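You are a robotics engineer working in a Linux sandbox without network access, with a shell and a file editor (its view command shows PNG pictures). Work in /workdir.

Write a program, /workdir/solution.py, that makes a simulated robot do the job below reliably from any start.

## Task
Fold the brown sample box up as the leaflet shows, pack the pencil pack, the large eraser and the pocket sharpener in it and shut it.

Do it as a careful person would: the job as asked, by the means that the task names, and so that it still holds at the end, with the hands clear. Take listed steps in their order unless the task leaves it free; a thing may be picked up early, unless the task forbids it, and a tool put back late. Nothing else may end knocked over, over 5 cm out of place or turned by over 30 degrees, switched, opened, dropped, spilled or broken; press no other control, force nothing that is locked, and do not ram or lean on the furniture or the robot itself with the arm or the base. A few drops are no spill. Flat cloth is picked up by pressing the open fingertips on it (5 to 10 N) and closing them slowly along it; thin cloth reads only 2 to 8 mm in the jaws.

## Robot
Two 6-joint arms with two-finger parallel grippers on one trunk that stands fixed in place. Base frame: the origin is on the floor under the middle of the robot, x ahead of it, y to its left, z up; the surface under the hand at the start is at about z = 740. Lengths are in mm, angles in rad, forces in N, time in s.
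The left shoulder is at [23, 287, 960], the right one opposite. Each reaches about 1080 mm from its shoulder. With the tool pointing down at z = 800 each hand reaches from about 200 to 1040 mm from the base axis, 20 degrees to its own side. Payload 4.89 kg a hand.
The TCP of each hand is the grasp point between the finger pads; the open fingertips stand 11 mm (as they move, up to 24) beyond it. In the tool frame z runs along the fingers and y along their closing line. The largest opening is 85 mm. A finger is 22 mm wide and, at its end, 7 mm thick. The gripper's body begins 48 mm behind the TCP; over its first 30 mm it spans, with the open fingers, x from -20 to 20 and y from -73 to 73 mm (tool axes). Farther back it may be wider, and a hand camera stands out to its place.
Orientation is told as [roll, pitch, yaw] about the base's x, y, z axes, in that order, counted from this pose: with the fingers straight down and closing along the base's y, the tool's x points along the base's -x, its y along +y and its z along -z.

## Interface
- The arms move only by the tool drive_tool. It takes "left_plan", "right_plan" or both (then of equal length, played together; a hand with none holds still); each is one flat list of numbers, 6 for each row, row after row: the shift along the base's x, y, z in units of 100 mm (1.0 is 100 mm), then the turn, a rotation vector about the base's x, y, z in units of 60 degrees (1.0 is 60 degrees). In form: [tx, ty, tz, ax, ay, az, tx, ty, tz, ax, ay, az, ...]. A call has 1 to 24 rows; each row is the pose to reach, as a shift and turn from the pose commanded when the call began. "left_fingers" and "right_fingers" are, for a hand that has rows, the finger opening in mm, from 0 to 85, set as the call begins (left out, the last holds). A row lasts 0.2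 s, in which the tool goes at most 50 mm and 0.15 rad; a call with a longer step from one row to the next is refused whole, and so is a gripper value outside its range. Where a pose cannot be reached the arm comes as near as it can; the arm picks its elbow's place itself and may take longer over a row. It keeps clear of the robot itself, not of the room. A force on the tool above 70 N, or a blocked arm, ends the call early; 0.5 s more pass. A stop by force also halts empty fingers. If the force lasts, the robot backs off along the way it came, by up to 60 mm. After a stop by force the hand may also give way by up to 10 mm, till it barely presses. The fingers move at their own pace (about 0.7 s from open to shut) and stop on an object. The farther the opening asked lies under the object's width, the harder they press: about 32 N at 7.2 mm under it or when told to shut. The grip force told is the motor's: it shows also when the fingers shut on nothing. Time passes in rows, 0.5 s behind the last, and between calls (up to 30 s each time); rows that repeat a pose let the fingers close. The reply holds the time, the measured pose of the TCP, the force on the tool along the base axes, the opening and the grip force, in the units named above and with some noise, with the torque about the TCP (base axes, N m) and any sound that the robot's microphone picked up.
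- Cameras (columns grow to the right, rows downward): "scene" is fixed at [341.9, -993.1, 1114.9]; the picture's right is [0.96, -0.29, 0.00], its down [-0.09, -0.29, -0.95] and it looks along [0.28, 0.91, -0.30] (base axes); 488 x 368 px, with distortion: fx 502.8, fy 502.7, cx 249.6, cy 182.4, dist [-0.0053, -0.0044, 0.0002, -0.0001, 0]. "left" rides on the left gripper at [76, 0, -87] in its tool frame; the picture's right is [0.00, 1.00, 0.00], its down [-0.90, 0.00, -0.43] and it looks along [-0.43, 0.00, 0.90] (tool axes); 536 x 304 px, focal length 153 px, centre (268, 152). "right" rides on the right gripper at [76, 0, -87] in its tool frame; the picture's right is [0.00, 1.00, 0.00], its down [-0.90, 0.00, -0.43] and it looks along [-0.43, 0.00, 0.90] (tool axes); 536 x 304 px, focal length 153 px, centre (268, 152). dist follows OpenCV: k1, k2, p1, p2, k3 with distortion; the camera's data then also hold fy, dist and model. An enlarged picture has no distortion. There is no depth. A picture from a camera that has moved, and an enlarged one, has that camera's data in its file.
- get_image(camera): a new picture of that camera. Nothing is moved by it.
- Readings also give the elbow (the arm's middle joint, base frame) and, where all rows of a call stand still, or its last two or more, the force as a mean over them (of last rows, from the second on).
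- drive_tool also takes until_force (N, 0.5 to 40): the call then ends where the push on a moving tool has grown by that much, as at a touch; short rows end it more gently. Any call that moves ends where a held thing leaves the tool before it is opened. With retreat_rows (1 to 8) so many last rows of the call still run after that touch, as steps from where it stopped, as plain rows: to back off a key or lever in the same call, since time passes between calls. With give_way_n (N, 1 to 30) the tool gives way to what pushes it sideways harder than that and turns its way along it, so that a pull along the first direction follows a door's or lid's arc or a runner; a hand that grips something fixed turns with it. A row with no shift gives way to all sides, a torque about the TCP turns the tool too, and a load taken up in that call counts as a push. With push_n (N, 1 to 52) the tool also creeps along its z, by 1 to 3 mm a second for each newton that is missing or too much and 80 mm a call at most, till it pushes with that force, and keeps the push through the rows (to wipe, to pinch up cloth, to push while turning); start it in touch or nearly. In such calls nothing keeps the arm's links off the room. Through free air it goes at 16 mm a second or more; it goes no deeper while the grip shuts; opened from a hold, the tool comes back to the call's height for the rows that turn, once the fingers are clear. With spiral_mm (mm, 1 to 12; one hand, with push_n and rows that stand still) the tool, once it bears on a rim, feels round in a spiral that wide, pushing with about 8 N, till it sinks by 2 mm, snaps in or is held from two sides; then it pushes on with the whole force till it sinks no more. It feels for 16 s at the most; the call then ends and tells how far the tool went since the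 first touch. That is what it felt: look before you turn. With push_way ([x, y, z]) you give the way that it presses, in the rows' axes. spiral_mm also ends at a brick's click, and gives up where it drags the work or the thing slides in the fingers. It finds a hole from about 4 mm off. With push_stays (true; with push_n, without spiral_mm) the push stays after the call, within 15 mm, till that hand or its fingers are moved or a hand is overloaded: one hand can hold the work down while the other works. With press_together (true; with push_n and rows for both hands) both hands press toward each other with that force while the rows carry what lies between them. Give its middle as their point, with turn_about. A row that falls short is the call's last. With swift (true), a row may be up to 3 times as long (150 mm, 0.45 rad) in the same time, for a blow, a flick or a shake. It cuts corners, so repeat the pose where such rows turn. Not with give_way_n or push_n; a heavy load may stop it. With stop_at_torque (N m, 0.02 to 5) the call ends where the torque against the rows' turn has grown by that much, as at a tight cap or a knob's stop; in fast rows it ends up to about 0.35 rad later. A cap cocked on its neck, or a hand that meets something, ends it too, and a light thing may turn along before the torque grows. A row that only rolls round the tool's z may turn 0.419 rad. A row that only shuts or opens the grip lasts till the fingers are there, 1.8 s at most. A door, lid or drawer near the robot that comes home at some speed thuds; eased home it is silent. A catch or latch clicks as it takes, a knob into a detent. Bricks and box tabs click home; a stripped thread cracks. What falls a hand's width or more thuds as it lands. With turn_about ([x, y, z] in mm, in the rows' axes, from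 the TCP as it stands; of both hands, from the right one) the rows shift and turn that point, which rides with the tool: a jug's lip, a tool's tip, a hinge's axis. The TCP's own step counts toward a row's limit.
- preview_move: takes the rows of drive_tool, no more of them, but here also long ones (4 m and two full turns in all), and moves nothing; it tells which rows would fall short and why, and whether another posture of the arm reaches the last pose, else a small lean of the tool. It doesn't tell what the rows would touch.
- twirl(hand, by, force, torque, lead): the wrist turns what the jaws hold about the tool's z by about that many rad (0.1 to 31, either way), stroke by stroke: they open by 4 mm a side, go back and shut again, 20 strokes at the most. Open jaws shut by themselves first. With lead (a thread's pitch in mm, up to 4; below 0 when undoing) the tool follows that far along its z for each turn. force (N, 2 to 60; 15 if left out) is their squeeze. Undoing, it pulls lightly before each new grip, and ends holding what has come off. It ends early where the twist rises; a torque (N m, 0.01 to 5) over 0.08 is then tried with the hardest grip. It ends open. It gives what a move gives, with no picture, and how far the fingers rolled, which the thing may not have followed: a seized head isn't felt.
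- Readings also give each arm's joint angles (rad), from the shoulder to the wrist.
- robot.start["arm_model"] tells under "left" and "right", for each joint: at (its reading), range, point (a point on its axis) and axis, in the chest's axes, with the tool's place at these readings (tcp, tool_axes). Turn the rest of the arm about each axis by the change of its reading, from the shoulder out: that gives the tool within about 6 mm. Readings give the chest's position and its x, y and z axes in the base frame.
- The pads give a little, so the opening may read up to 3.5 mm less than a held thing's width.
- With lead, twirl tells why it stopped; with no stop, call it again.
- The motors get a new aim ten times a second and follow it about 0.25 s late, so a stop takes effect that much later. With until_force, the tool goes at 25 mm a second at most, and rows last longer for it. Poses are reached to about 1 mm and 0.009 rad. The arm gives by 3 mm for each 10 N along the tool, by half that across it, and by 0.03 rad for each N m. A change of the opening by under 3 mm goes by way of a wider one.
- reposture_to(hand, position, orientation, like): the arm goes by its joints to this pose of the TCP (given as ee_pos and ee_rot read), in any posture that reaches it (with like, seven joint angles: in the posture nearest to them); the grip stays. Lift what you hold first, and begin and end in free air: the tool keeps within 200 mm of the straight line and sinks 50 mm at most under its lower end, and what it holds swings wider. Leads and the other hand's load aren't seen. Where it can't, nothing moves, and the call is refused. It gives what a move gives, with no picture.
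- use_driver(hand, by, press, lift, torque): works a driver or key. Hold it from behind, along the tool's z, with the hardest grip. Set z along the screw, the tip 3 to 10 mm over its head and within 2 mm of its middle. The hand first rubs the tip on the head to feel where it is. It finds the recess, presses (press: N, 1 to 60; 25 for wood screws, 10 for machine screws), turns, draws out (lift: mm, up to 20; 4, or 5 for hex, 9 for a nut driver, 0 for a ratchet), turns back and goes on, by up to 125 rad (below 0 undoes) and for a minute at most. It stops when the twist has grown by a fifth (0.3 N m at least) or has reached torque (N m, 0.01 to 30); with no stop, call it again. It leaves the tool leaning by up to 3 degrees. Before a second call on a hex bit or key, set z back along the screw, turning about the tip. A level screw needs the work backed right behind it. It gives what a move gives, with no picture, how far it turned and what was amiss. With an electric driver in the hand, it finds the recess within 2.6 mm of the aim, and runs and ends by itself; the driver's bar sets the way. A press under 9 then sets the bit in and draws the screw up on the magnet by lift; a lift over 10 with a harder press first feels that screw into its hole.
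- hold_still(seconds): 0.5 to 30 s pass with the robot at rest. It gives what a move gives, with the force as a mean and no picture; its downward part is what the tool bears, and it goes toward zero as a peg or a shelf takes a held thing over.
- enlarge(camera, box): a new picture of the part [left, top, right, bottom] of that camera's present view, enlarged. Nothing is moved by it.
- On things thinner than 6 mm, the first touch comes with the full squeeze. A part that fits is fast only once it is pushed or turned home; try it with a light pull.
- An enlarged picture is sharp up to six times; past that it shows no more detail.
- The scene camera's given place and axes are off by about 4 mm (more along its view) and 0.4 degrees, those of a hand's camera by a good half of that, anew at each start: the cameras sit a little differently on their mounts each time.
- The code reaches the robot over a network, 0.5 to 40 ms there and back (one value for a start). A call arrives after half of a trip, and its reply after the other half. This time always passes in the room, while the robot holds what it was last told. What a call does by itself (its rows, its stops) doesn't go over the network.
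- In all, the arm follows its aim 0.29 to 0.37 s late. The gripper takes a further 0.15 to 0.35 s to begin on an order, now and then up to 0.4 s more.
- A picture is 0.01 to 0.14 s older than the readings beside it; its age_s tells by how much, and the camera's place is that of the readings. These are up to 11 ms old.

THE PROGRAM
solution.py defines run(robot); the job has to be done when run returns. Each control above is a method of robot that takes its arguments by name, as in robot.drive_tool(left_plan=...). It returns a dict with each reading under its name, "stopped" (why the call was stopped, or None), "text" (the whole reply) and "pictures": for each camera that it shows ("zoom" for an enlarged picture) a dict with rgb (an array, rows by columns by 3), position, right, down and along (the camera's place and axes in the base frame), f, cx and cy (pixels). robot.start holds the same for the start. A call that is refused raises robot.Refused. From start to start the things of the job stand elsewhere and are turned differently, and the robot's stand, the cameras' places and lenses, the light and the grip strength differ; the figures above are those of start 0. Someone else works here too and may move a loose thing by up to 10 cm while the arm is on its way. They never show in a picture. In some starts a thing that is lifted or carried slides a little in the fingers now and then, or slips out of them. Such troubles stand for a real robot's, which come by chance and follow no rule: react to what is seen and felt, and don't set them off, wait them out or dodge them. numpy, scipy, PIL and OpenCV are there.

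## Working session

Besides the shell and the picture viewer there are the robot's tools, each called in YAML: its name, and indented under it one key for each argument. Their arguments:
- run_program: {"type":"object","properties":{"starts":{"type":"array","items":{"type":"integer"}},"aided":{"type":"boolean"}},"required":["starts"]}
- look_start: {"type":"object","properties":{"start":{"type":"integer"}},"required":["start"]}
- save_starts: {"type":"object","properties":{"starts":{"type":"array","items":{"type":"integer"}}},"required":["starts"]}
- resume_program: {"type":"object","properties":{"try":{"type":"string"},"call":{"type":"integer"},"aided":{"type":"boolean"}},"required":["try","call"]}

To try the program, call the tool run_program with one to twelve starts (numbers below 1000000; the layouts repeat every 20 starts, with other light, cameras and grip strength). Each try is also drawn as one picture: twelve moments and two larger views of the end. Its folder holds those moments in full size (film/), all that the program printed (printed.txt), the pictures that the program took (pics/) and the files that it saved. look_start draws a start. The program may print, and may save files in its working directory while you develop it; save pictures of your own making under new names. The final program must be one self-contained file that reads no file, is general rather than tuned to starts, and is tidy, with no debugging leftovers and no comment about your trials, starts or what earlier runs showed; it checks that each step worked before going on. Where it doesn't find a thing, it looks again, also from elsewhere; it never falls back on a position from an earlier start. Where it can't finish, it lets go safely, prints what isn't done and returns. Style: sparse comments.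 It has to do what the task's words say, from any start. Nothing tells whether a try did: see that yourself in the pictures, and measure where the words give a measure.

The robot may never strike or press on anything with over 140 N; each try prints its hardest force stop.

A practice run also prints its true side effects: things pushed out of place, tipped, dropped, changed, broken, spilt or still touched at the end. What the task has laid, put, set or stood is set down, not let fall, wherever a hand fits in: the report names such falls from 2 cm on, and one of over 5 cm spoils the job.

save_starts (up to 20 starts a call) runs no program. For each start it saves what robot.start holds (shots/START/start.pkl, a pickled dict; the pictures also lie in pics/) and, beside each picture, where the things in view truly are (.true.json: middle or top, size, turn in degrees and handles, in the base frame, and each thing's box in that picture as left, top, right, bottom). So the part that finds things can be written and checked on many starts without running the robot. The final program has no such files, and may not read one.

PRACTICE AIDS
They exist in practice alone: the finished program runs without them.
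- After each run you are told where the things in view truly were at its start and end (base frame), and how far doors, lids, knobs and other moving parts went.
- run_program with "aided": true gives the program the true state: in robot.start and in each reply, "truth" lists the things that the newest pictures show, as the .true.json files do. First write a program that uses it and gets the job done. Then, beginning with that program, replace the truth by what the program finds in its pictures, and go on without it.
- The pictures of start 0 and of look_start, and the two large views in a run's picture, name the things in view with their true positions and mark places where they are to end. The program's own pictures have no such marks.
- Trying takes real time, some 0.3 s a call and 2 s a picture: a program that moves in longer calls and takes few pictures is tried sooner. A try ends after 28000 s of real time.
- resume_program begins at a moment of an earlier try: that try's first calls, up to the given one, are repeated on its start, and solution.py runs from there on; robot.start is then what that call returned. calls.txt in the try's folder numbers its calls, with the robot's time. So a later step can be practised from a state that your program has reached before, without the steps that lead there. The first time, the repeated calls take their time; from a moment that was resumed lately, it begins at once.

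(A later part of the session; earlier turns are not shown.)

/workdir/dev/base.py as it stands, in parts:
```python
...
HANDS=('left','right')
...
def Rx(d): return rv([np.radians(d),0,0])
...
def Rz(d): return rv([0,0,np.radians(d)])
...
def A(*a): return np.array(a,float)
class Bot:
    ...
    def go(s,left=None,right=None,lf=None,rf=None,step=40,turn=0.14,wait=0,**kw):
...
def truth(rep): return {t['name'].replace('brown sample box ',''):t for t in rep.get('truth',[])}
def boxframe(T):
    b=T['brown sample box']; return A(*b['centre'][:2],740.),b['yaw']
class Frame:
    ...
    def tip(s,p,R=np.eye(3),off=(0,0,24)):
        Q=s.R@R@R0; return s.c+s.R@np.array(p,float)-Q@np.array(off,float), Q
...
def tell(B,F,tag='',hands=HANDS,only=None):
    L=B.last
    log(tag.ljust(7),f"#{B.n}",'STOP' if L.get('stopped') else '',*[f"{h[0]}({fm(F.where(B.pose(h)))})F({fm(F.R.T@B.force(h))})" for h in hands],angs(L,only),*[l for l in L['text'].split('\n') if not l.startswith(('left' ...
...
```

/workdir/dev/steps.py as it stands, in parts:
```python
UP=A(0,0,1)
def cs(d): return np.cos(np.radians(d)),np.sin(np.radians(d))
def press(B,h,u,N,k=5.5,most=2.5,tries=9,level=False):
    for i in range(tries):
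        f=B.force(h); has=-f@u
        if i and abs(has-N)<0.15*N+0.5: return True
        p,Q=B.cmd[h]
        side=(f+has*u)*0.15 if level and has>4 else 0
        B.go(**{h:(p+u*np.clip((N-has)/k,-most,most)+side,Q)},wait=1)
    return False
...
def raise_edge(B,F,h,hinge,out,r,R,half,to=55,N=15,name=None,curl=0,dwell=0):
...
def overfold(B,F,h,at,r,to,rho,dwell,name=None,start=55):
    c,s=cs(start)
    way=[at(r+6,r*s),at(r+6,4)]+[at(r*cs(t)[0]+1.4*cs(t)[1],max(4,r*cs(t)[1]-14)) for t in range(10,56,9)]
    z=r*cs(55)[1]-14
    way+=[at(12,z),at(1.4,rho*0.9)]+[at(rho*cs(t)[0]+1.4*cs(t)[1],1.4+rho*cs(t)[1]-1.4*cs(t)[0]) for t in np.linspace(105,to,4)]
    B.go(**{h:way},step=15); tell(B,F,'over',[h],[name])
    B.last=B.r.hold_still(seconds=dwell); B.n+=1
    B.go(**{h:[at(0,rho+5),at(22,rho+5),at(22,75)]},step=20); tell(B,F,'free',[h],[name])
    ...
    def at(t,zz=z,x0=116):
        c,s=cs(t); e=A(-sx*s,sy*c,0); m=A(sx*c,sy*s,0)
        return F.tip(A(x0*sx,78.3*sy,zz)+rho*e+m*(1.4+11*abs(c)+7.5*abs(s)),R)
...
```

View /workdir/view/v.png

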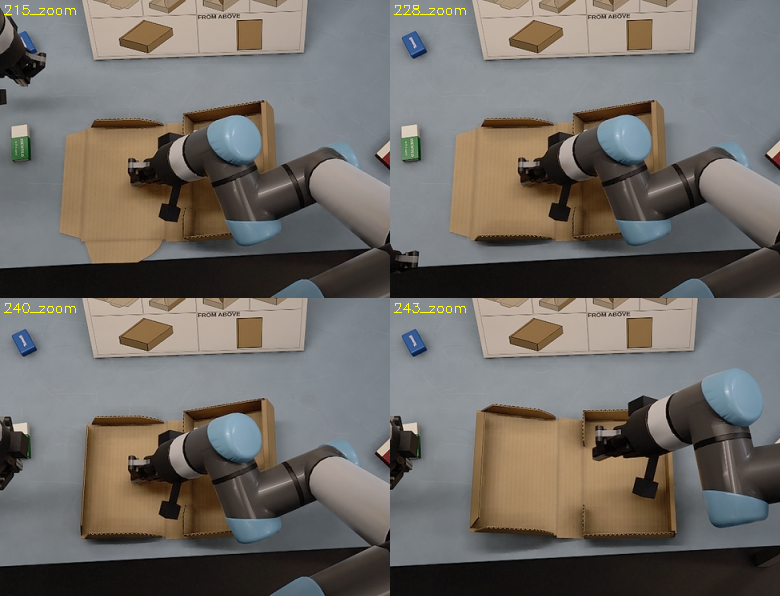

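```bash
cd /workdir
tail -1 runs/034_start5/calls.txt
cat > dev/e23.py <<'E'
def refr(B):
    r=B.r.enlarge(camera='scene',box=[110,90,340,300]); B.n+=1; T=truth(r)
    c,yaw=boxframe(T); t=np.arcsin(np.clip((T['brown sample box']['centre'][2]-741.4)/81.6,0,1))
    return Frame(c-Rz(yaw)@A(0,81.6*(1-np.cos(t)),0),yaw)
def run(robot):
    B=Bot(robot); F=refr(B); O=['bw','lid']
    R=Rx(35); at=lambda z: F.tip((0,-79,z),R,(0,-6.3,24))
    B.go(right=[at(120),at(58)]); press(B,'right',-UP,15,k=3.3,most=4,level=True); tell(B,F,'hold',['right'],O)
    h='left'
    def fin(y,z,lean): return F.tip((0,y,z),Rx(-lean)@Rz(-90),(-11,0,24))
    def lid(b,l,s,gap=1.4):
        p=A(81.6,1.4)+48*A(*cs(b))+s*A(*cs(b+l)); return p+gap*A(cs(b+l)[1],-cs(b+l)[0])
    B.go(left=[fin(300,90,20),fin(290,35,20)])
    for b in (18,30,45,60,70):
        y,z=lid(b,0,154.4); B.go(left=fin(y-18*cs(20)[1],z-18*cs(20)[0],20),step=12); tell(B,F,f'b{b}',[h],O)
    for b,l,s,lean in ((80,0,120,20),(88,2,100,20),(89,10,100,20),(89,20,100,20),(89,30,100,15),(89,38,100,10),(89,45,100,10),(89,52,100,5),(89,60,100,5)):
        B.go(left=fin(*lid(b,l,s),lean),step=8); tell(B,F,f'l{l}',[h],O)
    refr(B)
    p,Q=B.cmd['right']; B.go(right=[(p+UP*8,Q),F.tip((0,-160,100),R)])
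    for l in (68,74,79,83,86,88,90,91):
        B.go(left=fin(*lid(89,l,104),0),step=6); tell(B,F,f'l{l}',[h],O)
    refr(B)
    B.go(left=fin(*lid(89,90,104,30),0),step=6); tell(B,F,'rel',[h],O)
    B.go(left=fin(200,150,0)); refr(B); B.last=robot.hold_still(seconds=10); tell(B,F,'end',[h],O)
E
cat dev/base.py dev/steps.py dev/e23.py > solution.py
```

```text
201 350.5 s enlarge
```

resume_program:
  try: "runs/034_start5"
  call: 201
  aided: true

```text
start 5: the program ran to its end; ended at 398 s after 36 calls; force stops 0; side effects: none; picture: runs/035_start5/film.png
truly, at the start (base frame, mm): brown sample box middle [582.0, -106.0, 741.0], turned -2.0 degrees; pencil pack middle [663.0, -465.0, 748.0], turned 130.0 degrees; brown sample box inside top [582.0, -104.0, 743.0], turned -2.0 degrees; large eraser middle [676.0, 293.0, 748.0], turned -175.0 degrees; pocket sharpener middle [885.0, 298.0, 749.0], turned 27.0 degrees; brown sample box lid flap middle [592.0, 196.0, 741.0], turned to 0.0 degrees (shut 90.0, open 0.0); brown sample box lid middle [588.0, 100.0, 741.0], turned to 0.0 degrees (shut 90.0, open 0.0); brown sample box right lid wing middle [716.0, 99.0, 741.0], turned to 0.0 degrees (shut 90.0, open 0.0); brown sample box back wall middle [585.0, 0.0, 741.0], turned to -0.0 degrees (shut 90.0, open 0.0); brown sample box left lid wing middle [461.0, 108.0, 741.0], turned to 0.0 degrees (shut 90.0, open 0.0); brown sample box inner wall middle [576.0, -266.0, 741.0], turned to -0.0 degrees (shut 90.0, open 0.0); brown sample box right back ear middle [723.0, -5.0, 741.0], turned to 0.0 degrees (shut 90.0, open 0.0); brown sample box right front ear middle [716.0, -218.0, 741.0], turned to -0.0 degrees (shut 90.0,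 open 0.0); brown sample box wall top middle [577.0, -239.0, 741.0], turned to -0.0 degrees (shut 90.0, open 0.0); brown sample box front wall middle [578.0, -211.0, 741.0], turned to -0.0 degrees (shut 90.0, open 0.0); brown sample box right side middle [720.0, -110.0, 741.0], turned to 0.0 degrees (shut 90.0, open 0.0)
truly, at the end (base frame, mm): brown sample box middle [587.0, -125.0, 741.0], turned -2.0 degrees; pencil pack middle [663.0, -465.0, 748.0], turned 130.0 degrees; brown sample box inside top [587.0, -123.0, 743.0], turned -2.0 degrees; large eraser middle [676.0, 293.0, 748.0], turned -175.0 degrees; pocket sharpener middle [885.0, 298.0, 749.0], turned 27.0 degrees; brown sample box wall top middle [584.0, -203.0, 790.0], turned to 80.6 degrees (shut 90.0, open 0.0); brown sample box front wall middle [584.0, -207.0, 766.0], turned to 89.5 degrees (shut 90.0, open 0.0); brown sample box inner wall middle [584.0, -199.0, 767.0], turned to 98.4 degrees (shut 90.0, open 0.0); brown sample box lid middle [590.0, -25.0, 854.0], turned to 48.8 degrees (shut 90.0, open 0.0); brown sample box left front ear middle [499.0, -200.0, 766.0], turned to 89.6 degrees (shut 90.0, open 0.0); brown sample box lid flap middle [589.0, -55.0, 923.0], turned to 100.5 degrees (shut 90.0, open 0.0); brown sample box left lid wing middle [481.0, -40.0, 854.0], turned to 91.2 degrees (shut 90.0, open 0.0); brown sample box right lid wing middle [699.0, -47.0, 854.0], turned to 89.5 degrees (shut 90.0, open 0.0); brown sample box back wall middle [590.0, -28.0, 760.0], turned to 50.4 degrees (shut 90.0, open 0.0); brown sample box right side middle [701.0, -129.0, 766.0], turned to 89.1 degrees (shut 90.0, open 0.0); brown sample box left side middle [473.0, -121.0, 766.0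], turned to 89.1 degrees (shut 90.0, open 0.0)
truly, parts that move: brown sample box lid flap turns from 90 (shut) to 0 (open) degrees: 0 at the start, 0 to 170.6 on the way, 100.5 at the end; brown sample box lid turns from 90 (shut) to 0 (open) degrees: 0 at the start, -0.8 to 89.4 on the way, 48.8 at the end; brown sample box right lid wing turns from 90 (shut) to 0 (open) degrees: 0 at the start, 0 to 152.6 on the way, 89.5 at the end; brown sample box back wall turns from 90 (shut) to 0 (open) degrees: -0 at the start, -0 to 90.5 on the way, 50.4 at the end; brown sample box left lid wing turns from 90 (shut) to 0 (open) degrees: 0 at the start, 0 to 155.2 on the way, 91.2 at the end; brown sample box inner wall turns from 90 (shut) to 0 (open) degrees: -0 at the start, -0 to 98.4 on the way, 98.4 at the end; brown sample box right back ear turns from 90 (shut) to 0 (open) degrees: 0 at the start, 0 to 90.1 on the way, 90.1 at the end; brown sample box right front ear turns from 90 (shut) to 0 (open) degrees: -0 at the start, -0 to -0 on the way, -0 at the end
```

```bash
cd /workdir && dev/L 190 | sed -E 's/ (fw|iw|lbe|rbe|wt)=[-0-9]+//g'; python3 dev/vw.py last 'pics/*' 2 1.0 -4:
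```

```text
hold    #6  r(1.5,-74.6,52.8)F(-2.1,1.0,13.9) B587,-111,741/-2/0 bw=22 lfe=90 ls=89 lid=-0 lf=101 rs=89
b18     #8  l(-0.4,279.3,41.6)F(-0.3,0.1,1.0) B587,-112,741/-2/0 bw=22 lfe=90 llw=91 ls=89 lid=-0 lf=101 rlw=90 rs=89
b30     #9  l(0.1,262.2,80.7)F(0.6,0.0,-0.9) B587,-112,741/-2/0 bw=30 lfe=90 llw=91 ls=89 lid=-0 lf=101 rlw=90 rs=89
b45     #10  l(0.3,229.8,122.7)F(-0.4,0.2,-0.1) B587,-112,742/-2/0 bw=44 lfe=90 llw=91 ls=89 lid=1 lf=101 rlw=90 rs=89
b60     #11  l(-0.4,188.0,155.5)F(0.7,1.3,-1.0) B587,-112,742/-2/0 bw=57 lfe=90 llw=91 ls=89 lid=3 lf=101 rlw=90 rs=89
b70     #12  l(-0.8,156.5,169.4)F(0.2,-0.1,-0.3) B587,-112,742/-2/1 bw=66 lfe=90 llw=91 ls=89 lid=4 lf=101 rlw=90 rs=89
l0      #13  l(-0.5,123.0,162.3)F(-1.0,1.7,-0.1) B587,-112,742/-2/0 bw=75 lfe=90 llw=91 ls=89 lid=5 lf=101 rlw=90 rs=89
l2      #14  l(-0.2,94.7,145.7)F(0.9,1.4,1.0) B587,-112,742/-2/0 bw=85 lfe=90 llw=91 ls=89 lid=6 lf=101 rlw=90 rs=89
l10     #15  l(-0.3,78.7,144.8)F(-0.2,0.3,0.2) B587,-112,742/-2/0 bw=90 lfe=90 llw=91 ls=89 lid=7 lf=101 rlw=90 rs=89
l20     #16  l(0.4,62.9,140.9)F(0.7,1.7,1.1) B587,-112,742/-2/0 bw=90 lfe=90 llw=91 ls=89 lid=16 lf=101 rlw=90 rs=89
l30     #17  l(0.5,46.4,135.2)F(0.6,1.2,0.6) B587,-112,742/-2/0 bw=90 lfe=90 llw=91 ls=89 lid=27 lf=101 rlw=90 rs=89
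l38     #18  l(-0.1,35.1,128.4)F(-1.1,1.5,2.0) B587,-112,742/-2/0 bw=90 lfe=90 llw=91 ls=89 lid=35 lf=101 rlw=90 rs=89
l45     #19  l(0.7,24.4,120.5)F(-0.8,1.6,0.6) B587,-112,742/-2/0 bw=90 lfe=90 llw=91 ls=89 lid=43 lf=101 rlw=90 rs=89
l52     #20  l(0.3,16.8,113.7)F(0.5,1.5,1.4) B587,-112,742/-2/0 bw=90 lfe=90 llw=91 lid=49 lf=101 rlw=90 rs=89
l60     #21  l(-0.8,9.0,102.4)F(1.4,0.2,1.7) B587,-112,741/-2/0 bw=90 lfe=90 llw=91 lid=57 lf=101 rlw=90
l68     #24  l(0.5,-1.5,92.0)F(0.2,0.3,1.4) B588,-120,741/-2/0 bw=90 llw=91 ls=89 lid=64 lf=101 rlw=90
l74     #25  l(0.5,-5.5,81.2)F(0.5,-1.0,1.1) B588,-121,741/-2/0 bw=90 llw=91 ls=89 lid=70 lf=101 rlw=90
l79     #26  l(0.7,-8.1,72.9)F(-1.1,0.2,2.3) B587,-122,741/-2/0 bw=90 llw=91 ls=89 lid=76 lf=101 rlw=90 rs=89
l83     #27  l(0.4,-10.0,64.7)F(-0.6,0.5,1.4) B587,-122,741/-2/0 bw=90 lfe=90 llw=91 ls=89 lid=81 lf=101 rlw=90 rs=89
l86     #28  l(0.4,-11.3,60.2)F(0.5,0.9,0.8) B587,-122,741/-2/0 bw=90 lfe=90 llw=91 ls=89 lid=84 lf=101 rlw=90 rs=89
l88     #29  l(0.3,-10.4,56.1)F(-0.0,-1.5,1.4) B587,-122,741/-2/0 bw=90 lfe=90 llw=91 ls=89 lid=86 lf=101 rlw=90 rs=89
l90     #30  l(0.5,-10.5,52.5)F(0.2,0.1,2.4) B587,-122,741/-2/0 bw=90 lfe=90 llw=91 ls=89 lid=88 lf=101 rlw=90 rs=89
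l91     #31  l(0.5,-10.2,51.0)F(0.2,-0.4,1.4) B587,-122,741/-2/0 bw=90 lfe=90 llw=91 ls=89 lid=89 lf=100 rlw=90 rs=89
rel     #33  l(0.1,-9.8,80.5)F(0.0,-0.1,1.0) B587,-125,741/-2/0 bw=86 llw=91 ls=89 lid=76 lf=100 rlw=90 rs=89
end     #35  l(0.0,210.7,150.8)F(0.2,-0.1,0.1) B587,-125,741/-2/0 bw=50 lfe=90 llw=91 ls=89 lid=49 lf=100 rlw=90 rs=89
/workdir/runs/035_start5 4
```

View /workdir/view/v.png

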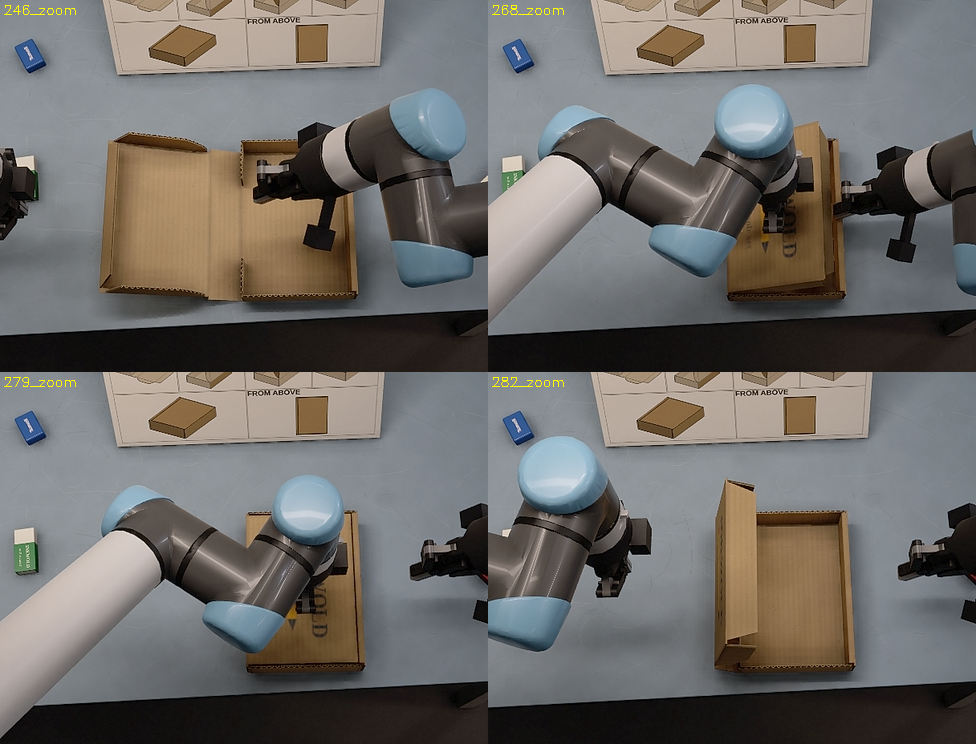

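```bash
cd /workdir
sed -n '230,234p' runs/035_start5/calls.txt
cat > dev/e24.py <<'E'
def refr(B):
    r=B.r.enlarge(camera='scene',box=[110,90,340,300]); B.n+=1; T=truth(r)
    c,yaw=boxframe(T); t=np.arcsin(np.clip((T['brown sample box']['centre'][2]-741.4)/81.6,0,1))
    return Frame(c-Rz(yaw)@A(0,81.6*(1-np.cos(t)),0),yaw)
def run(robot):
    B=Bot(robot); F=refr(B); O=['bw','lid']
    R=Rx(35); at=lambda z: F.tip((0,-66,z),R,(0,-6.3,24))
    B.go(right=[at(100),at(58)])
    for N in (5,12,20,30,45):
        press(B,'right',-UP,N,k=3.3,most=3,level=True); tell(B,F,f'N{N}',['right'],O)
    p,Q=B.cmd['left']; B.go(left=[(p+UP*30,Q),F.tip((0,200,150),Rz(-90))]); tell(B,F,'Loff',['right'],O)
    for k in range(8):
        p,Q=B.cmd['right']; B.go(right=(p+UP*4,Q)); tell(B,F,'up',['right'],O)
    refr(B)
E
cat dev/base.py dev/steps.py dev/e24.py > solution.py
```

```text
230 381.7 s drive_tool
231 382.5 s drive_tool
232 383.3 s drive_tool
233 383.3 s enlarge
234 385.2 s drive_tool
```

resume_program:
  try: "runs/035_start5"
  call: 232
  aided: true

```text
start 5: the program ran to its end; ended at 408 s after 26 calls; force stops 0; side effects: sample box lid is still touched; picture: runs/036_start5/film.png
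truly, at the start (base frame, mm): brown sample box middle [582.0, -106.0, 741.0], turned -2.0 degrees; pencil pack middle [663.0, -465.0, 748.0], turned 130.0 degrees; brown sample box inside top [582.0, -104.0, 743.0], turned -2.0 degrees; large eraser middle [676.0, 293.0, 748.0], turned -175.0 degrees; pocket sharpener middle [885.0, 298.0, 749.0], turned 27.0 degrees; brown sample box lid flap middle [592.0, 196.0, 741.0], turned to 0.0 degrees (shut 90.0, open 0.0); brown sample box lid middle [588.0, 100.0, 741.0], turned to 0.0 degrees (shut 90.0, open 0.0); brown sample box right lid wing middle [716.0, 99.0, 741.0], turned to 0.0 degrees (shut 90.0, open 0.0); brown sample box back wall middle [585.0, 0.0, 741.0], turned to -0.0 degrees (shut 90.0, open 0.0); brown sample box left lid wing middle [461.0, 108.0, 741.0], turned to 0.0 degrees (shut 90.0, open 0.0); brown sample box inner wall middle [576.0, -266.0, 741.0], turned to -0.0 degrees (shut 90.0, open 0.0); brown sample box right back ear middle [723.0, -5.0, 741.0], turned to 0.0 degrees (shut 90.0, open 0.0); brown sample box right front ear middle [716.0, -218.0, 741.0], turned to -0.0 degrees (shut 90.0, open 0.0); brown sample box wall top middle [577.0, -239.0, 741.0], turned to -0.0 degrees (shut 90.0, open 0.0); brown sample box front wall middle [578.0, -211.0, 741.0], turned to -0.0 degrees (shut 90.0, open 0.0); brown sample box right side middle [720.0, -110.0, 741.0], turned to 0.0 degrees (shut 90.0, open 0.0)
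truly, at the end (base frame, mm): brown sample box middle [586.0, -123.0, 741.0], turned -2.0 degrees; pencil pack middle [663.0, -465.0, 748.0], turned 130.0 degrees; large eraser middle [676.0, 293.0, 748.0], turned -175.0 degrees; pocket sharpener middle [885.0, 298.0, 749.0], turned 27.0 degrees; brown sample box wall top middle [583.0, -201.0, 789.0], turned to 93.6 degrees (shut 90.0, open 0.0); brown sample box lid flap middle [583.0, -190.0, 785.0], turned to 100.5 degrees (shut 90.0, open 0.0); brown sample box inner wall middle [583.0, -197.0, 766.0], turned to 85.5 degrees (shut 90.0, open 0.0); brown sample box front wall middle [583.0, -204.0, 766.0], turned to 89.4 degrees (shut 90.0, open 0.0); brown sample box lid middle [586.0, -116.0, 797.0], turned to 86.4 degrees (shut 90.0, open 0.0); brown sample box left lid wing middle [477.0, -117.0, 779.0], turned to 91.2 degrees (shut 90.0, open 0.0); brown sample box left side middle [472.0, -119.0, 766.0], turned to 89.8 degrees (shut 90.0, open 0.0); brown sample box right side middle [700.0, -127.0, 766.0], turned to 89.8 degrees (shut 90.0, open 0.0); brown sample box back wall middle [589.0, -40.0, 766.0], turned to 87.9 degrees (shut 90.0, open 0.0); leaflet middle [939.0, -52.0, 873.0], turned -91.0 degrees
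truly, parts that move: brown sample box lid flap turns from 90 (shut) to 0 (open) degrees: 0 at the start, 0 to 100.8 on the way, 100.5 at the end; brown sample box lid turns from 90 (shut) to 0 (open) degrees: 0 at the start, -0.4 to 91.4 on the way, 86.4 at the end; brown sample box right lid wing turns from 90 (shut) to 0 (open) degrees: 0 at the start, 0 to 89.6 on the way, 89.5 at the end; brown sample box back wall turns from 90 (shut) to 0 (open) degrees: -0 at the start, -0 to 90.5 on the way, 87.9 at the end; brown sample box left lid wing turns from 90 (shut) to 0 (open) degrees: 0 at the start, 0 to 91.3 on the way, 91.2 at the end; brown sample box inner wall turns from 90 (shut) to 0 (open) degrees: -0 at the start, -0 to 98.4 on the way, 85.5 at the end; brown sample box right back ear turns from 90 (shut) to 0 (open) degrees: 0 at the start, 0 to 90.1 on the way, 90.1 at the end; brown sample box right front ear turns from 90 (shut) to 0 (open) degrees: -0 at the start, -0 to -0 on the way, -0 at the end
```

```bash
cd /workdir && dev/L 190 | sed -E 's/ (fw|iw|lbe|rbe|wt)=[-0-9]+//g'
```

```text
N5      #10  r(-2.1,-61.6,52.0)F(-1.6,1.1,5.1) B587,-122,741/-2/0 bw=90 llw=91 ls=89 lid=90 lf=100 rlw=90 rs=89
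N12     #11  r(-2.1,-61.5,52.0)F(-2.0,1.1,11.3) B587,-122,741/-2/0 bw=90 llw=91 ls=89 lid=90 lf=100 rlw=90 rs=89
N20     #13  r(-2.0,-61.7,51.9)F(-5.1,1.1,18.8) B587,-122,742/-2/0 bw=90 llw=91 ls=89 lid=90 lf=100 rlw=90 rs=89
N30     #14  r(-1.8,-61.4,51.7)F(-3.1,0.5,25.9) B587,-122,741/-2/0 bw=90 llw=91 ls=89 lid=90 lf=100 rlw=90 rs=89
N45     #16  r(-1.8,-60.8,49.8)F(-2.8,2.8,39.6) B587,-122,742/-2/0 bw=90 llw=91 ls=90 lid=91 lf=100 rlw=90 rs=90
Loff    #17  r(-1.7,-60.5,49.5)F(-3.9,1.9,38.2) B587,-122,742/-2/0 bw=90 llw=91 ls=90 lid=91 lf=100 rlw=90 rs=90
up      #18  r(-1.7,-60.3,49.5)F(2.5,1.0,25.8) B587,-122,742/-2/0 bw=90 llw=91 ls=90 lid=91 lf=100 rlw=90 rs=90
up      #19  r(-1.9,-60.2,49.4)F(4.8,2.0,14.4) B587,-122,742/-2/0 bw=90 llw=91 ls=90 lid=91 lf=100 rlw=90 rs=90
up      #20  r(-3.4,-60.4,49.5)F(1.5,1.5,5.8) B586,-123,741/-2/0 bw=90 llw=91 ls=90 lid=91 lf=100 rlw=90 rs=90
up      #21  r(-4.6,-60.4,51.6)F(0.5,0.5,0.5) B586,-123,741/-2/0 bw=90 llw=91 ls=90 lid=91 lf=100 rlw=90 rs=90
up      #22  r(-4.4,-61.2,55.1)F(-0.6,-0.5,0.5) B586,-123,741/-2/0 bw=90 llw=91 ls=90 lid=90 lf=100 rlw=90 rs=90
up      #23  r(-4.6,-61.7,59.3)F(-1.3,0.1,1.1) B586,-123,741/-2/0 bw=89 llw=91 ls=90 lid=89 lf=100 rlw=90 rs=90
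up      #24  r(-4.7,-60.6,63.7)F(0.2,1.0,0.3) B586,-123,741/-2/0 bw=88 llw=91 ls=90 lid=88 lf=100 rlw=90 rs=90
up      #25  r(-4.6,-60.5,68.0)F(0.1,0.2,0.7) B586,-123,741/-2/0 bw=88 llw=91 ls=90 lid=86 lf=100 rlw=90 rs=90
```

```bash
cd /workdir
sed -n '184,188p' runs/034_start5/calls.txt
cat > dev/e25.py <<'E'
def refr(B):
    r=B.r.enlarge(camera='scene',box=[110,90,340,300]); B.n+=1; T=truth(r)
    c,yaw=boxframe(T); t=np.arcsin(np.clip((T['brown sample box']['centre'][2]-741.4)/81.6,0,1))
    return Frame(c-Rz(yaw)@A(0,81.6*(1-np.cos(t)),0),yaw)
def lid(b,l,s,gap=1.4):
    p=A(81.6,1.4)+48*A(*cs(b))+s*A(*cs(b+l)); return p+gap*A(cs(b+l)[1],-cs(b+l)[0])
def run(robot):
    B=Bot(robot); F=refr(B); O=['bw','lid']; h='left'
    p,Q=B.cmd['right']; B.cmd['right']=(p-UP*9,Q)
    at_=raise_edge(B,F,h,(0,282.6),A(0,1,0),39.1,Rz(-90),11,name='lf',N=18)
    overfold(B,F,h,at_,39.1,106,28,3,'lf')
    B.go(left=F.tip((0,380,90),Rz(-90))); F=refr(B)
    R=Rx(38); s=115
    at=lambda t,d=0: F.tip((0,81.6+s*cs(t)[0]-(2.8+d)*cs(t)[1],s*cs(t)[1]+(2.8+d)*cs(t)[0]),R,(0,6.3,24))
    B.go(right=[at(t) for t in (3,15,25,35)],step=10); B.go(right=F.tip((0,50,150),R)); F=refr(B); tell(B,F,'end')
    R=Rx(40); at=lambda z: F.tip((0,-79,z),R,(0,-6.3,24))
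    B.go(right=[at(120),at(58)]); press(B,'right',-UP,15,k=3.3,most=4,level=True); tell(B,F,'hold',['right'],O)
    def fin(y,z,lean): return F.tip((0,y,z),Rx(-lean)@Rz(-90),(-11,0,24))
    B.go(left=[fin(330,90,20),fin(300,35,20)])
    way=[]
    for b in (18,30,45,60,70):
        y,z=lid(b,0,154.4); way.append(fin(y-18*cs(20)[1],z-18*cs(20)[0],20))
    B.go(left=way,step=15); tell(B,F,f'b{b}',[h],O)
    for b,l,s,lean in ((80,0,120,20),(88,2,100,20),(89,10,70,20),(89,20,50,20),(89,30,35,15),(89,42,32,10)):
        B.go(left=fin(*lid(b,l,s),lean),step=8); tell(B,F,f'l{l}',[h],O)
    p,Q=B.cmd['right']; R=Rx(8)@Rz(90)
    rf=lambda y,z: F.tip((0,y,z),R,(-11,0,24))
    B.go(right=[(p+UP*8,Q),F.tip((0,-130,70),Rx(40)),rf(-125,65),rf(-110,56.5)]); tell(B,F,'Roff',HANDS,O); refr(B)
    for l in (50,58,64,69):
        B.go(left=fin(*lid(89,l,32,0.4),0),step=4); tell(B,F,f'l{l}',[h],O)
    for y in (-90,-80,-74,-70):
        B.go(right=rf(y,56.5),step=5); tell(B,F,f'y{y}',HANDS,O)
    refr(B)
    for l,g in ((72,0),(75,-1),(78,-2),(80,-3)):
        B.go(left=fin(*lid(89,l,32,g),0),step=4); tell(B,F,f'l{l}',HANDS,O)
    refr(B)
E
cat dev/base.py dev/steps.py dev/e25.py > solution.py
```

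```text
184 317.7 s hold_still
185 319.7 s drive_tool
186 321.1 s drive_tool
187 321.1 s enlarge
188 325.2 s drive_tool
```

resume_program:
  try: "runs/034_start5"
  call: 186
  aided: true

```text
start 5: the program ran to its end; ended at 380 s after 44 calls; force stops 0; side effects: sample box lid is still touched; sample box flap is still touched; picture: runs/037_start5/film.png
truly, at the start (base frame, mm): brown sample box middle [582.0, -106.0, 741.0], turned -2.0 degrees; pencil pack middle [663.0, -465.0, 748.0], turned 130.0 degrees; brown sample box inside top [582.0, -104.0, 743.0], turned -2.0 degrees; large eraser middle [676.0, 293.0, 748.0], turned -175.0 degrees; pocket sharpener middle [885.0, 298.0, 749.0], turned 27.0 degrees; brown sample box lid flap middle [592.0, 196.0, 741.0], turned to 0.0 degrees (shut 90.0, open 0.0); brown sample box lid middle [588.0, 100.0, 741.0], turned to 0.0 degrees (shut 90.0, open 0.0); brown sample box right lid wing middle [716.0, 99.0, 741.0], turned to 0.0 degrees (shut 90.0, open 0.0); brown sample box back wall middle [585.0, 0.0, 741.0], turned to -0.0 degrees (shut 90.0, open 0.0); brown sample box left lid wing middle [461.0, 108.0, 741.0], turned to 0.0 degrees (shut 90.0, open 0.0); brown sample box inner wall middle [576.0, -266.0, 741.0], turned to -0.0 degrees (shut 90.0, open 0.0); brown sample box right back ear middle [723.0, -5.0, 741.0], turned to 0.0 degrees (shut 90.0, open 0.0); brown sample box right front ear middle [716.0, -218.0, 741.0], turned to -0.0 degrees (shut 90.0, open 0.0); brown sample box wall top middle [577.0, -239.0, 741.0], turned to -0.0 degrees (shut 90.0, open 0.0); brown sample box front wall middle [578.0, -211.0, 741.0], turned to -0.0 degrees (shut 90.0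, open 0.0); brown sample box right side middle [720.0, -110.0, 741.0], turned to 0.0 degrees (shut 90.0, open 0.0)
truly, at the end (base frame, mm): brown sample box middle [578.0, -308.0, 741.0], turned -2.0 degrees; pencil pack middle [664.0, -479.0, 748.0], turned 134.0 degrees; brown sample box inside top [578.0, -307.0, 743.0], turned -2.0 degrees; large eraser middle [676.0, 293.0, 748.0], turned -175.0 degrees; pocket sharpener middle [885.0, 298.0, 749.0], turned 27.0 degrees; brown sample box lid middle [584.0, -148.0, 837.0], turned to 13.0 degrees (shut 90.0, open 0.0); brown sample box back wall middle [582.0, -209.0, 758.0], turned to 42.5 degrees (shut 90.0, open 0.0); brown sample box right back ear middle [669.0, -233.0, 766.0], turned to 90.3 degrees (shut 90.0, open 0.0); brown sample box left back ear middle [494.0, -227.0, 766.0], turned to 91.0 degrees (shut 90.0, open 0.0); brown sample box right lid wing middle [693.0, -166.0, 850.0], turned to 89.5 degrees (shut 90.0, open 0.0); brown sample box lid flap middle [586.0, -112.0, 919.0], turned to 55.5 degrees (shut 90.0, open 0.0); brown sample box left lid wing middle [475.0, -158.0, 850.0], turned to 91.3 degrees (shut 90.0, open 0.0); brown sample box right side middle [693.0, -312.0, 766.0], turned to 88.7 degrees (shut 90.0, open 0.0); brown sample box left side middle [464.0, -304.0, 766.0], turned to 88.7 degrees (shut 90.0, open 0.0); brown sample box wall top middle [576.0, -387.0, 790.0], turned to 80.7 degrees (shut 90.0, open 0.0); brown sample box inner wall middle [576.0, -383.0, 767.0], turned to 98.4 degrees (shut 90.0, open 0.0)
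truly, parts that move: brown sample box lid flap turns from 90 (shut) to 0 (open) degrees: 0 at the start, 0 to 100.1 on the way, 55.5 at the end; brown sample box lid turns from 90 (shut) to 0 (open) degrees: 0 at the start, -0.8 to 34.7 on the way, 13 at the end; brown sample box right lid wing turns from 90 (shut) to 0 (open) degrees: 0 at the start, 0 to 152.6 on the way, 89.5 at the end; brown sample box back wall turns from 90 (shut) to 0 (open) degrees: -0 at the start, -0 to 90.6 on the way, 42.5 at the end; brown sample box left lid wing turns from 90 (shut) to 0 (open) degrees: 0 at the start, 0 to 155.2 on the way, 91.3 at the end; brown sample box inner wall turns from 90 (shut) to 0 (open) degrees: -0 at the start, -0 to 98.4 on the way, 98.4 at the end; brown sample box right back ear turns from 90 (shut) to 0 (open) degrees: 0 at the start, 0 to 91 on the way, 90.3 at the end; brown sample box right front ear turns from 90 (shut) to 0 (open) degrees: -0 at the start, -0 to -0 on the way, -0 at the end
```

```bash
cd /workdir && dev/L 230 | sed -E 's/ (fw|iw|lbe|rbe|wt|lfe|rfe|ls|rs|llw|rlw)=[-0-9]+//g'; python3 dev/vw.py last 'pics/*' 2 0.8 -4:
```

```text
table   #3  l(-0.6,339.1,0.0)F(-1.0,0.5,2.2) B587,-105,771/-2/21 bw=21 lf=0
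edge    #6  l(-0.4,333.7,0.0)F(-2.3,15.9,5.8) B587,-105,771/-2/21 bw=21 lf=0
arc     #7  l(-0.3,317.6,32.4)F(-2.8,14.4,11.9) B587,-105,771/-2/21 bw=21 lf=54
over    #8  l(-0.8,290.2,28.4)F(-0.9,4.5,-1.2) B587,-105,771/-2/21 bw=21 lf=100
free    #10  l(1.0,317.2,77.1)F(0.4,0.2,0.5) B587,-105,771/-2/21 bw=21 lf=56
end     #15  l(1.8,381.1,90.1)F(0.0,-0.1,0.4) r(-3.1,51.5,145.5)F(0.5,-0.7,0.1) B586,-112,741/-2/0 bw=22 lf=56
hold    #20  r(-0.8,-75.0,52.7)F(-0.9,0.5,15.5) B586,-112,741/-2/0 bw=22 lid=-0 lf=56
b70     #22  l(-0.1,157.0,170.2)F(0.1,0.9,-1.0) B586,-112,743/-2/1 bw=66 lid=4 lf=56
l0      #23  l(0.5,123.4,162.9)F(-1.0,0.1,0.0) B586,-112,742/-2/0 bw=76 lid=6 lf=56
l2      #24  l(0.5,94.8,145.4)F(0.7,1.0,0.5) B586,-112,742/-2/0 bw=85 lid=6 lf=56
l10     #25  l(-0.2,83.1,115.4)F(-0.3,1.5,1.9) B586,-112,742/-2/0 bw=90 lid=8 lf=56
l20     #26  l(0.2,78.6,93.9)F(1.2,3.3,3.9) B586,-112,741/-2/0 bw=91 lid=16 lf=56
l30     #27  l(0.6,78.4,79.1)F(0.1,3.8,3.5) B586,-112,741/-2/0 bw=91 lid=24 lf=56
l42     #28  l(0.6,74.5,74.4)F(-0.2,2.5,6.5) B586,-112,741/-2/0 bw=91 lid=35 lf=56
Roff    #29  l(0.5,73.6,72.1)F(-0.1,-0.9,0.0) r(-0.8,-120.9,53.3)F(0.3,0.9,0.8) B583,-244,741/-2/0 bw=51 lid=14 lf=56
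l50     #31  l(-0.3,70.1,70.2)F(0.2,0.2,2.0) B581,-283,741/-2/0 bw=46 lid=14 lf=56
l58     #32  l(0.6,66.9,66.6)F(0.5,-0.7,0.3) B581,-290,741/-2/0 bw=46 lid=13 lf=56
l64     #33  l(0.7,64.9,64.6)F(0.3,0.8,1.7) B581,-293,741/-2/0 bw=46 lid=13 lf=56
l69     #34  l(-0.2,64.2,61.5)F(-0.0,0.8,0.5) B580,-296,741/-2/0 bw=45 lid=13 lf=56
y-90    #35  l(-0.1,64.1,61.6)F(-0.2,-0.0,0.4) r(-1.0,-101.1,53.7)F(0.3,0.0,-0.1) B580,-296,741/-2/0 bw=45 lid=13 lf=56
y-80    #36  l(-0.1,64.1,61.6)F(-0.6,0.3,-0.4) r(-0.1,-90.6,53.9)F(0.0,-0.1,0.7) B580,-296,741/-2/0 bw=45 lid=13 lf=56
y-74    #37  l(-0.1,64.1,61.6)F(0.5,0.7,0.7) r(-0.2,-85.2,53.7)F(-0.2,-0.3,0.3) B580,-296,741/-2/0 bw=45 lid=13 lf=56
y-70    #38  l(-0.1,64.1,61.6)F(-0.4,-0.4,-0.3) r(0.4,-81.0,53.7)F(-0.1,0.2,1.0) B580,-296,741/-2/0 bw=45 lid=13 lf=56
l72     #40  l(-0.2,63.2,59.4)F(0.0,0.0,-0.1) r(0.3,-81.0,53.7)F(0.5,0.2,0.8) B580,-298,741/-2/0 bw=45 lid=13 lf=56
l75     #41  l(-0.3,62.0,57.7)F(0.6,0.5,1.7) r(0.3,-81.0,53.7)F(-0.3,0.3,-0.8) B579,-299,741/-2/0 bw=45 lid=13 lf=56
l78     #42  l(-0.1,62.3,53.8)F(-0.3,0.1,1.6) r(0.3,-81.0,53.7)F(-0.1,0.2,-0.5) B579,-305,741/-2/0 bw=43 lid=13 lf=56
l80     #43  l(0.2,60.9,51.9)F(0.5,1.2,1.6) r(0.3,-81.0,53.7)F(0.5,0.1,-0.4) B578,-308,741/-2/0 bw=43 lid=13 lf=56
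/workdir/runs/037_start5 4
```

```bash
cd /workdir
cat > dev/e26.py <<'E'
def refr(B):
    r=B.r.enlarge(camera='scene',box=[110,90,340,300]); B.n+=1; T=truth(r)
    c,yaw=boxframe(T); t=np.arcsin(np.clip((T['brown sample box']['centre'][2]-741.4)/81.6,0,1))
    return Frame(c-Rz(yaw)@A(0,81.6*(1-np.cos(t)),0),yaw)
def lid(b,l,s,gap=1.4):
    p=A(81.6,1.4)+48*A(*cs(b))+s*A(*cs(b+l)); return p+gap*A(cs(b+l)[1],-cs(b+l)[0])
def run(robot):
    B=Bot(robot); F=refr(B); O=['bw','lid']; h='left'
    R=Rx(60); at=lambda z: F.tip((0,-77.5,z),R,(0,-6.3,24))
    B.go(right=[at(120),at(58)]); press(B,'right',-UP,18,k=3.3,most=4,level=True); tell(B,F,'hold',['right'],O)
    def fin(y,z,lean): return F.tip((0,y,z),Rx(-lean)@Rz(-90),(-11,0,24))
    B.go(left=[fin(330,90,20),fin(300,35,20)])
    way=[]
    for b in (18,30,45,60,70):
        y,z=lid(b,0,154.4); way.append(fin(y-18*cs(20)[1],z-18*cs(20)[0],20))
    B.go(left=way,step=15); tell(B,F,f'b{b}',[h],O)
    for b,l,s,lean in ((80,0,120,20),(88,2,100,20),(90,10,90,20),(90,20,80,20),(90,32,70,15),(90,45,60,10),(90,55,50,5),(90,65,42,0)):
        B.go(left=fin(*lid(b,l,s),lean),step=8); tell(B,F,f'l{l}',HANDS,O)
    p,Q=B.cmd['right']; R=Rz(90)
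    rf=lambda y,z: F.tip((0,y,z),R,(-11,0,24))
    B.go(right=[(p+UP*8,Q),F.tip((0,-125,65),Rx(60)),rf(-125,80),rf(-102,82)]); tell(B,F,'Roff',HANDS,O); refr(B)
    for y,z in ((-92,72),(-85,65),(-77,60),(-70,56.5)):
        B.go(right=rf(y,z),step=5); tell(B,F,f'y{y}',HANDS,O)
    refr(B)
    for l,g in ((69,0),(73,-1),(76,-2),(79,-2)):
        B.go(left=fin(*lid(90,l,42,g),0),step=4); tell(B,F,f'l{l}',HANDS,O)
    refr(B)
    B.go(right=[rf(-80,58),rf(-120,70)],step=5); tell(B,F,'Raway',HANDS,O)
    for l,g in ((83,-2),(87,-2),(90,-2),(90,-5)):
        B.go(left=fin(*lid(90,l,42,g),0),step=4); tell(B,F,f'l{l}',[h],O)
    B.go(left=fin(*lid(90,90,42,20),0),step=4); tell(B,F,'rel',[h],O)
    B.go(left=fin(200,150,0)); refr(B); B.last=robot.hold_still(seconds=10); tell(B,F,'end',[h],O)
E
cat dev/base.py dev/steps.py dev/e26.py > solution.py
```

```text
(no output)
```

resume_program:
  try: "runs/037_start5"
  call: 201
  aided: true

```text
start 5: the program ran to its end; ended at 400 s after 37 calls; force stops 0; side effects: none; picture: runs/038_start5/film.png
truly, at the start (base frame, mm): brown sample box middle [582.0, -106.0, 741.0], turned -2.0 degrees; pencil pack middle [663.0, -465.0, 748.0], turned 130.0 degrees; brown sample box inside top [582.0, -104.0, 743.0], turned -2.0 degrees; large eraser middle [676.0, 293.0, 748.0], turned -175.0 degrees; pocket sharpener middle [885.0, 298.0, 749.0], turned 27.0 degrees; brown sample box lid flap middle [592.0, 196.0, 741.0], turned to 0.0 degrees (shut 90.0, open 0.0); brown sample box lid middle [588.0, 100.0, 741.0], turned to 0.0 degrees (shut 90.0, open 0.0); brown sample box right lid wing middle [716.0, 99.0, 741.0], turned to 0.0 degrees (shut 90.0, open 0.0); brown sample box back wall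 middle [585.0, 0.0, 741.0], turned to -0.0 degrees (shut 90.0, open 0.0); brown sample box left lid wing middle [461.0, 108.0, 741.0], turned to 0.0 degrees (shut 90.0, open 0.0); brown sample box inner wall middle [576.0, -266.0, 741.0], turned to -0.0 degrees (shut 90.0, open 0.0); brown sample box right back ear middle [723.0, -5.0, 741.0], turned to 0.0 degrees (shut 90.0, open 0.0); brown sample box right front ear middle [716.0, -218.0, 741.0], turned to -0.0 degrees (shut 90.0, open 0.0); brown sample box wall top middle [577.0, -239.0, 741.0], turned to -0.0 degrees (shut 90.0, open 0.0); brown sample box front wall middle [578.0, -211.0, 741.0], turned to -0.0 degrees (shut 90.0, open 0.0); brown sample box right side middle [720.0, -110.0, 741.0], turned to 0.0 degrees (shut 90.0, open 0.0)
truly, at the end (base frame, mm): brown sample box middle [586.0, -113.0, 741.0], turned -2.0 degrees; pencil pack middle [663.0, -465.0, 748.0], turned 130.0 degrees; brown sample box inside top [586.0, -111.0, 743.0], turned -2.0 degrees; large eraser middle [676.0, 293.0, 748.0], turned -175.0 degrees; pocket sharpener middle [885.0, 298.0, 749.0], turned 27.0 degrees; brown sample box wall top middle [584.0, -191.0, 790.0], turned to 79.6 degrees (shut 90.0, open 0.0); brown sample box front wall middle [584.0, -195.0, 766.0], turned to 89.5 degrees (shut 90.0, open 0.0); brown sample box inner wall middle [584.0, -188.0, 767.0], turned to 99.4 degrees (shut 90.0, open 0.0); brown sample box lid flap middle [584.0, -184.0, 763.0], turned to 86.3 degrees (shut 90.0, open 0.0); brown sample box lid middle [587.0, -107.0, 786.0], turned to 93.7 degrees (shut 90.0, open 0.0); brown sample box left lid wing middle [478.0, -106.0, 768.0], turned to 91.3 degrees (shut 90.0,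 open 0.0); brown sample box left side middle [472.0, -109.0, 766.0], turned to 89.5 degrees (shut 90.0, open 0.0); brown sample box right lid wing middle [696.0, -113.0, 768.0], turned to 89.5 degrees (shut 90.0, open 0.0); brown sample box right side middle [701.0, -117.0, 766.0], turned to 89.5 degrees (shut 90.0, open 0.0); brown sample box back wall middle [589.0, -31.0, 766.0], turned to 88.8 degrees (shut 90.0, open 0.0); brown sample box left back ear middle [502.0, -32.0, 766.0], turned to 89.8 degrees (shut 90.0, open 0.0)
truly, parts that move: brown sample box lid flap turns from 90 (shut) to 0 (open) degrees: 0 at the start, 0 to 100.9 on the way, 86.3 at the end; brown sample box lid turns from 90 (shut) to 0 (open) degrees: 0 at the start, -0.5 to 93.7 on the way, 93.7 at the end; brown sample box right lid wing turns from 90 (shut) to 0 (open) degrees: 0 at the start, 0 to 89.6 on the way, 89.5 at the end; brown sample box back wall turns from 90 (shut) to 0 (open) degrees: -0 at the start, -0 to 90.5 on the way, 88.8 at the end; brown sample box left lid wing turns from 90 (shut) to 0 (open) degrees: 0 at the start, 0 to 91.3 on the way, 91.3 at the end; brown sample box inner wall turns from 90 (shut) to 0 (open) degrees: -0 at the start, -0 to 99.4 on the way, 99.4 at the end; brown sample box right back ear turns from 90 (shut) to 0 (open) degrees: 0 at the start, 0 to 90.1 on the way, 89.5 at the end; brown sample box right front ear turns from 90 (shut) to 0 (open) degrees: -0 at the start, -0 to -0 on the way, -0 at the end
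```

```bash
cd /workdir && dev/L 230 | sed -E 's/ (fw|iw|lbe|rbe|wt|lfe|rfe|ls|rs|llw|rlw)=[-0-9]+//g'; python3 dev/vw.py last 'pics/*' 2 0.8 -4:
```

```text
hold    #6  r(1.9,-75.1,54.2)F(-2.9,0.7,16.1) B586,-112,741/-2/0 bw=22 lid=-0 lf=56
b70     #8  l(-0.7,156.8,170.1)F(0.7,-0.4,0.0) B586,-112,743/-2/1 bw=66 lid=4 lf=56
l0      #9  l(-0.4,123.4,163.2)F(-0.2,0.3,-0.4) r(2.0,-75.5,53.9)F(-2.6,0.9,15.9) B586,-112,742/-2/0 bw=76 lid=6 lf=56
l2      #10  l(-0.3,95.1,145.5)F(-0.4,1.2,0.7) r(2.0,-75.4,53.9)F(-3.3,0.7,15.8) B586,-112,742/-2/0 bw=85 lid=6 lf=56
l10     #11  l(0.4,78.0,134.5)F(-0.1,1.4,0.8) r(2.1,-75.4,53.9)F(-2.6,0.0,15.4) B587,-112,742/-2/0 bw=90 lid=9 lf=56
l20     #12  l(0.3,66.0,121.5)F(0.8,2.4,1.5) r(2.1,-75.3,53.9)F(-2.0,-0.1,15.7) B587,-112,742/-2/0 bw=90 lid=19 lf=56
l32     #13  l(-0.5,56.9,106.8)F(-0.8,1.6,2.9) r(2.1,-75.3,53.9)F(-2.3,1.4,16.7) B587,-112,741/-2/0 bw=90 lid=31 lf=56
l45     #14  l(0.0,51.7,92.2)F(0.4,0.6,2.3) r(2.1,-75.3,54.0)F(-0.5,1.0,16.0) B587,-112,741/-2/0 bw=90 lid=43 lf=56
l55     #15  l(-0.1,52.3,78.8)F(1.0,0.9,3.7) r(2.2,-75.3,54.0)F(-1.9,0.4,16.4) B587,-112,741/-2/0 bw=90 lid=54 lf=56
l65     #16  l(0.3,54.2,69.5)F(-0.7,1.6,3.4) r(2.2,-75.3,54.0)F(-0.9,0.6,15.9) B587,-112,741/-2/0 bw=90 lid=63 lf=56
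Roff    #17  l(0.6,54.5,68.7)F(0.1,-0.6,3.1) r(1.0,-114.1,81.9)F(-0.1,0.4,-0.1) B587,-112,741/-2/0 bw=90 lid=64 lf=56
y-92    #19  l(0.6,54.5,68.6)F(0.1,0.2,3.1) r(0.4,-103.1,72.7)F(0.3,-0.3,0.3) B587,-112,741/-2/0 bw=90 lid=64 lf=56
y-85    #20  l(0.6,54.9,68.8)F(-0.2,1.6,3.5) r(0.6,-97.1,65.6)F(-0.0,-1.6,0.5) B587,-112,741/-2/0 bw=90 lid=64 lf=70
y-77    #21  l(0.3,55.5,69.5)F(-0.5,1.8,3.9) r(-0.3,-88.0,60.7)F(-0.4,-2.7,-0.5) B587,-112,741/-2/0 bw=90 lid=64 lf=85
y-70    #22  l(0.3,55.7,69.6)F(0.4,2.1,3.9) r(-0.1,-81.3,56.9)F(-1.2,-4.3,-0.2) B587,-112,741/-2/0 bw=90 lid=64 lf=96
l69     #24  l(0.5,54.6,68.7)F(-3.1,5.3,10.9) r(-0.3,-81.6,56.6)F(0.8,-3.7,0.3) B587,-112,741/-2/0 bw=90 lid=63 lf=97
l73     #25  l(0.9,52.8,63.5)F(-2.2,1.8,8.3) r(-0.2,-81.5,56.8)F(1.1,-2.2,0.3) B587,-112,741/-2/0 bw=90 lid=71 lf=101
l76     #26  l(0.7,52.1,60.4)F(1.1,3.4,9.4) r(-0.2,-81.7,56.7)F(-0.2,-4.5,0.2) B587,-112,741/-2/0 bw=90 lid=76 lf=100
l79     #27  l(0.7,52.0,59.1)F(0.6,3.0,9.3) r(-0.2,-81.9,56.5)F(-0.0,-4.5,0.0) B587,-112,741/-2/0 bw=90 lid=77 lf=99
Raway   #29  l(0.1,51.6,56.4)F(0.9,1.5,3.7) r(-0.4,-131.3,70.7)F(-0.5,-0.2,-0.2) B586,-112,741/-2/0 bw=89 lid=83 lf=94
l83     #30  l(-0.1,51.0,53.6)F(-1.8,1.5,5.3) B586,-113,741/-2/0 bw=89 lid=87 lf=92
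l87     #31  l(-0.2,50.6,51.5)F(-0.1,-0.0,4.3) B586,-113,741/-2/0 bw=89 lid=90 lf=90
l90     #32  l(0.0,50.4,50.6)F(-1.0,0.5,8.0) B586,-113,741/-2/0 bw=89 lid=91 lf=89
l90     #33  l(0.4,50.4,49.6)F(-3.2,1.0,13.7) B586,-113,741/-2/0 bw=89 lid=94 lf=86
rel     #34  l(-0.2,50.7,68.9)F(0.6,-0.1,-1.0) B586,-113,741/-2/0 bw=89 lid=94 lf=86
end     #36  l(-0.4,210.4,150.9)F(-0.1,0.5,-0.4) B586,-113,741/-2/0 bw=89 lid=94 lf=86
/workdir/runs/038_start5 4
```

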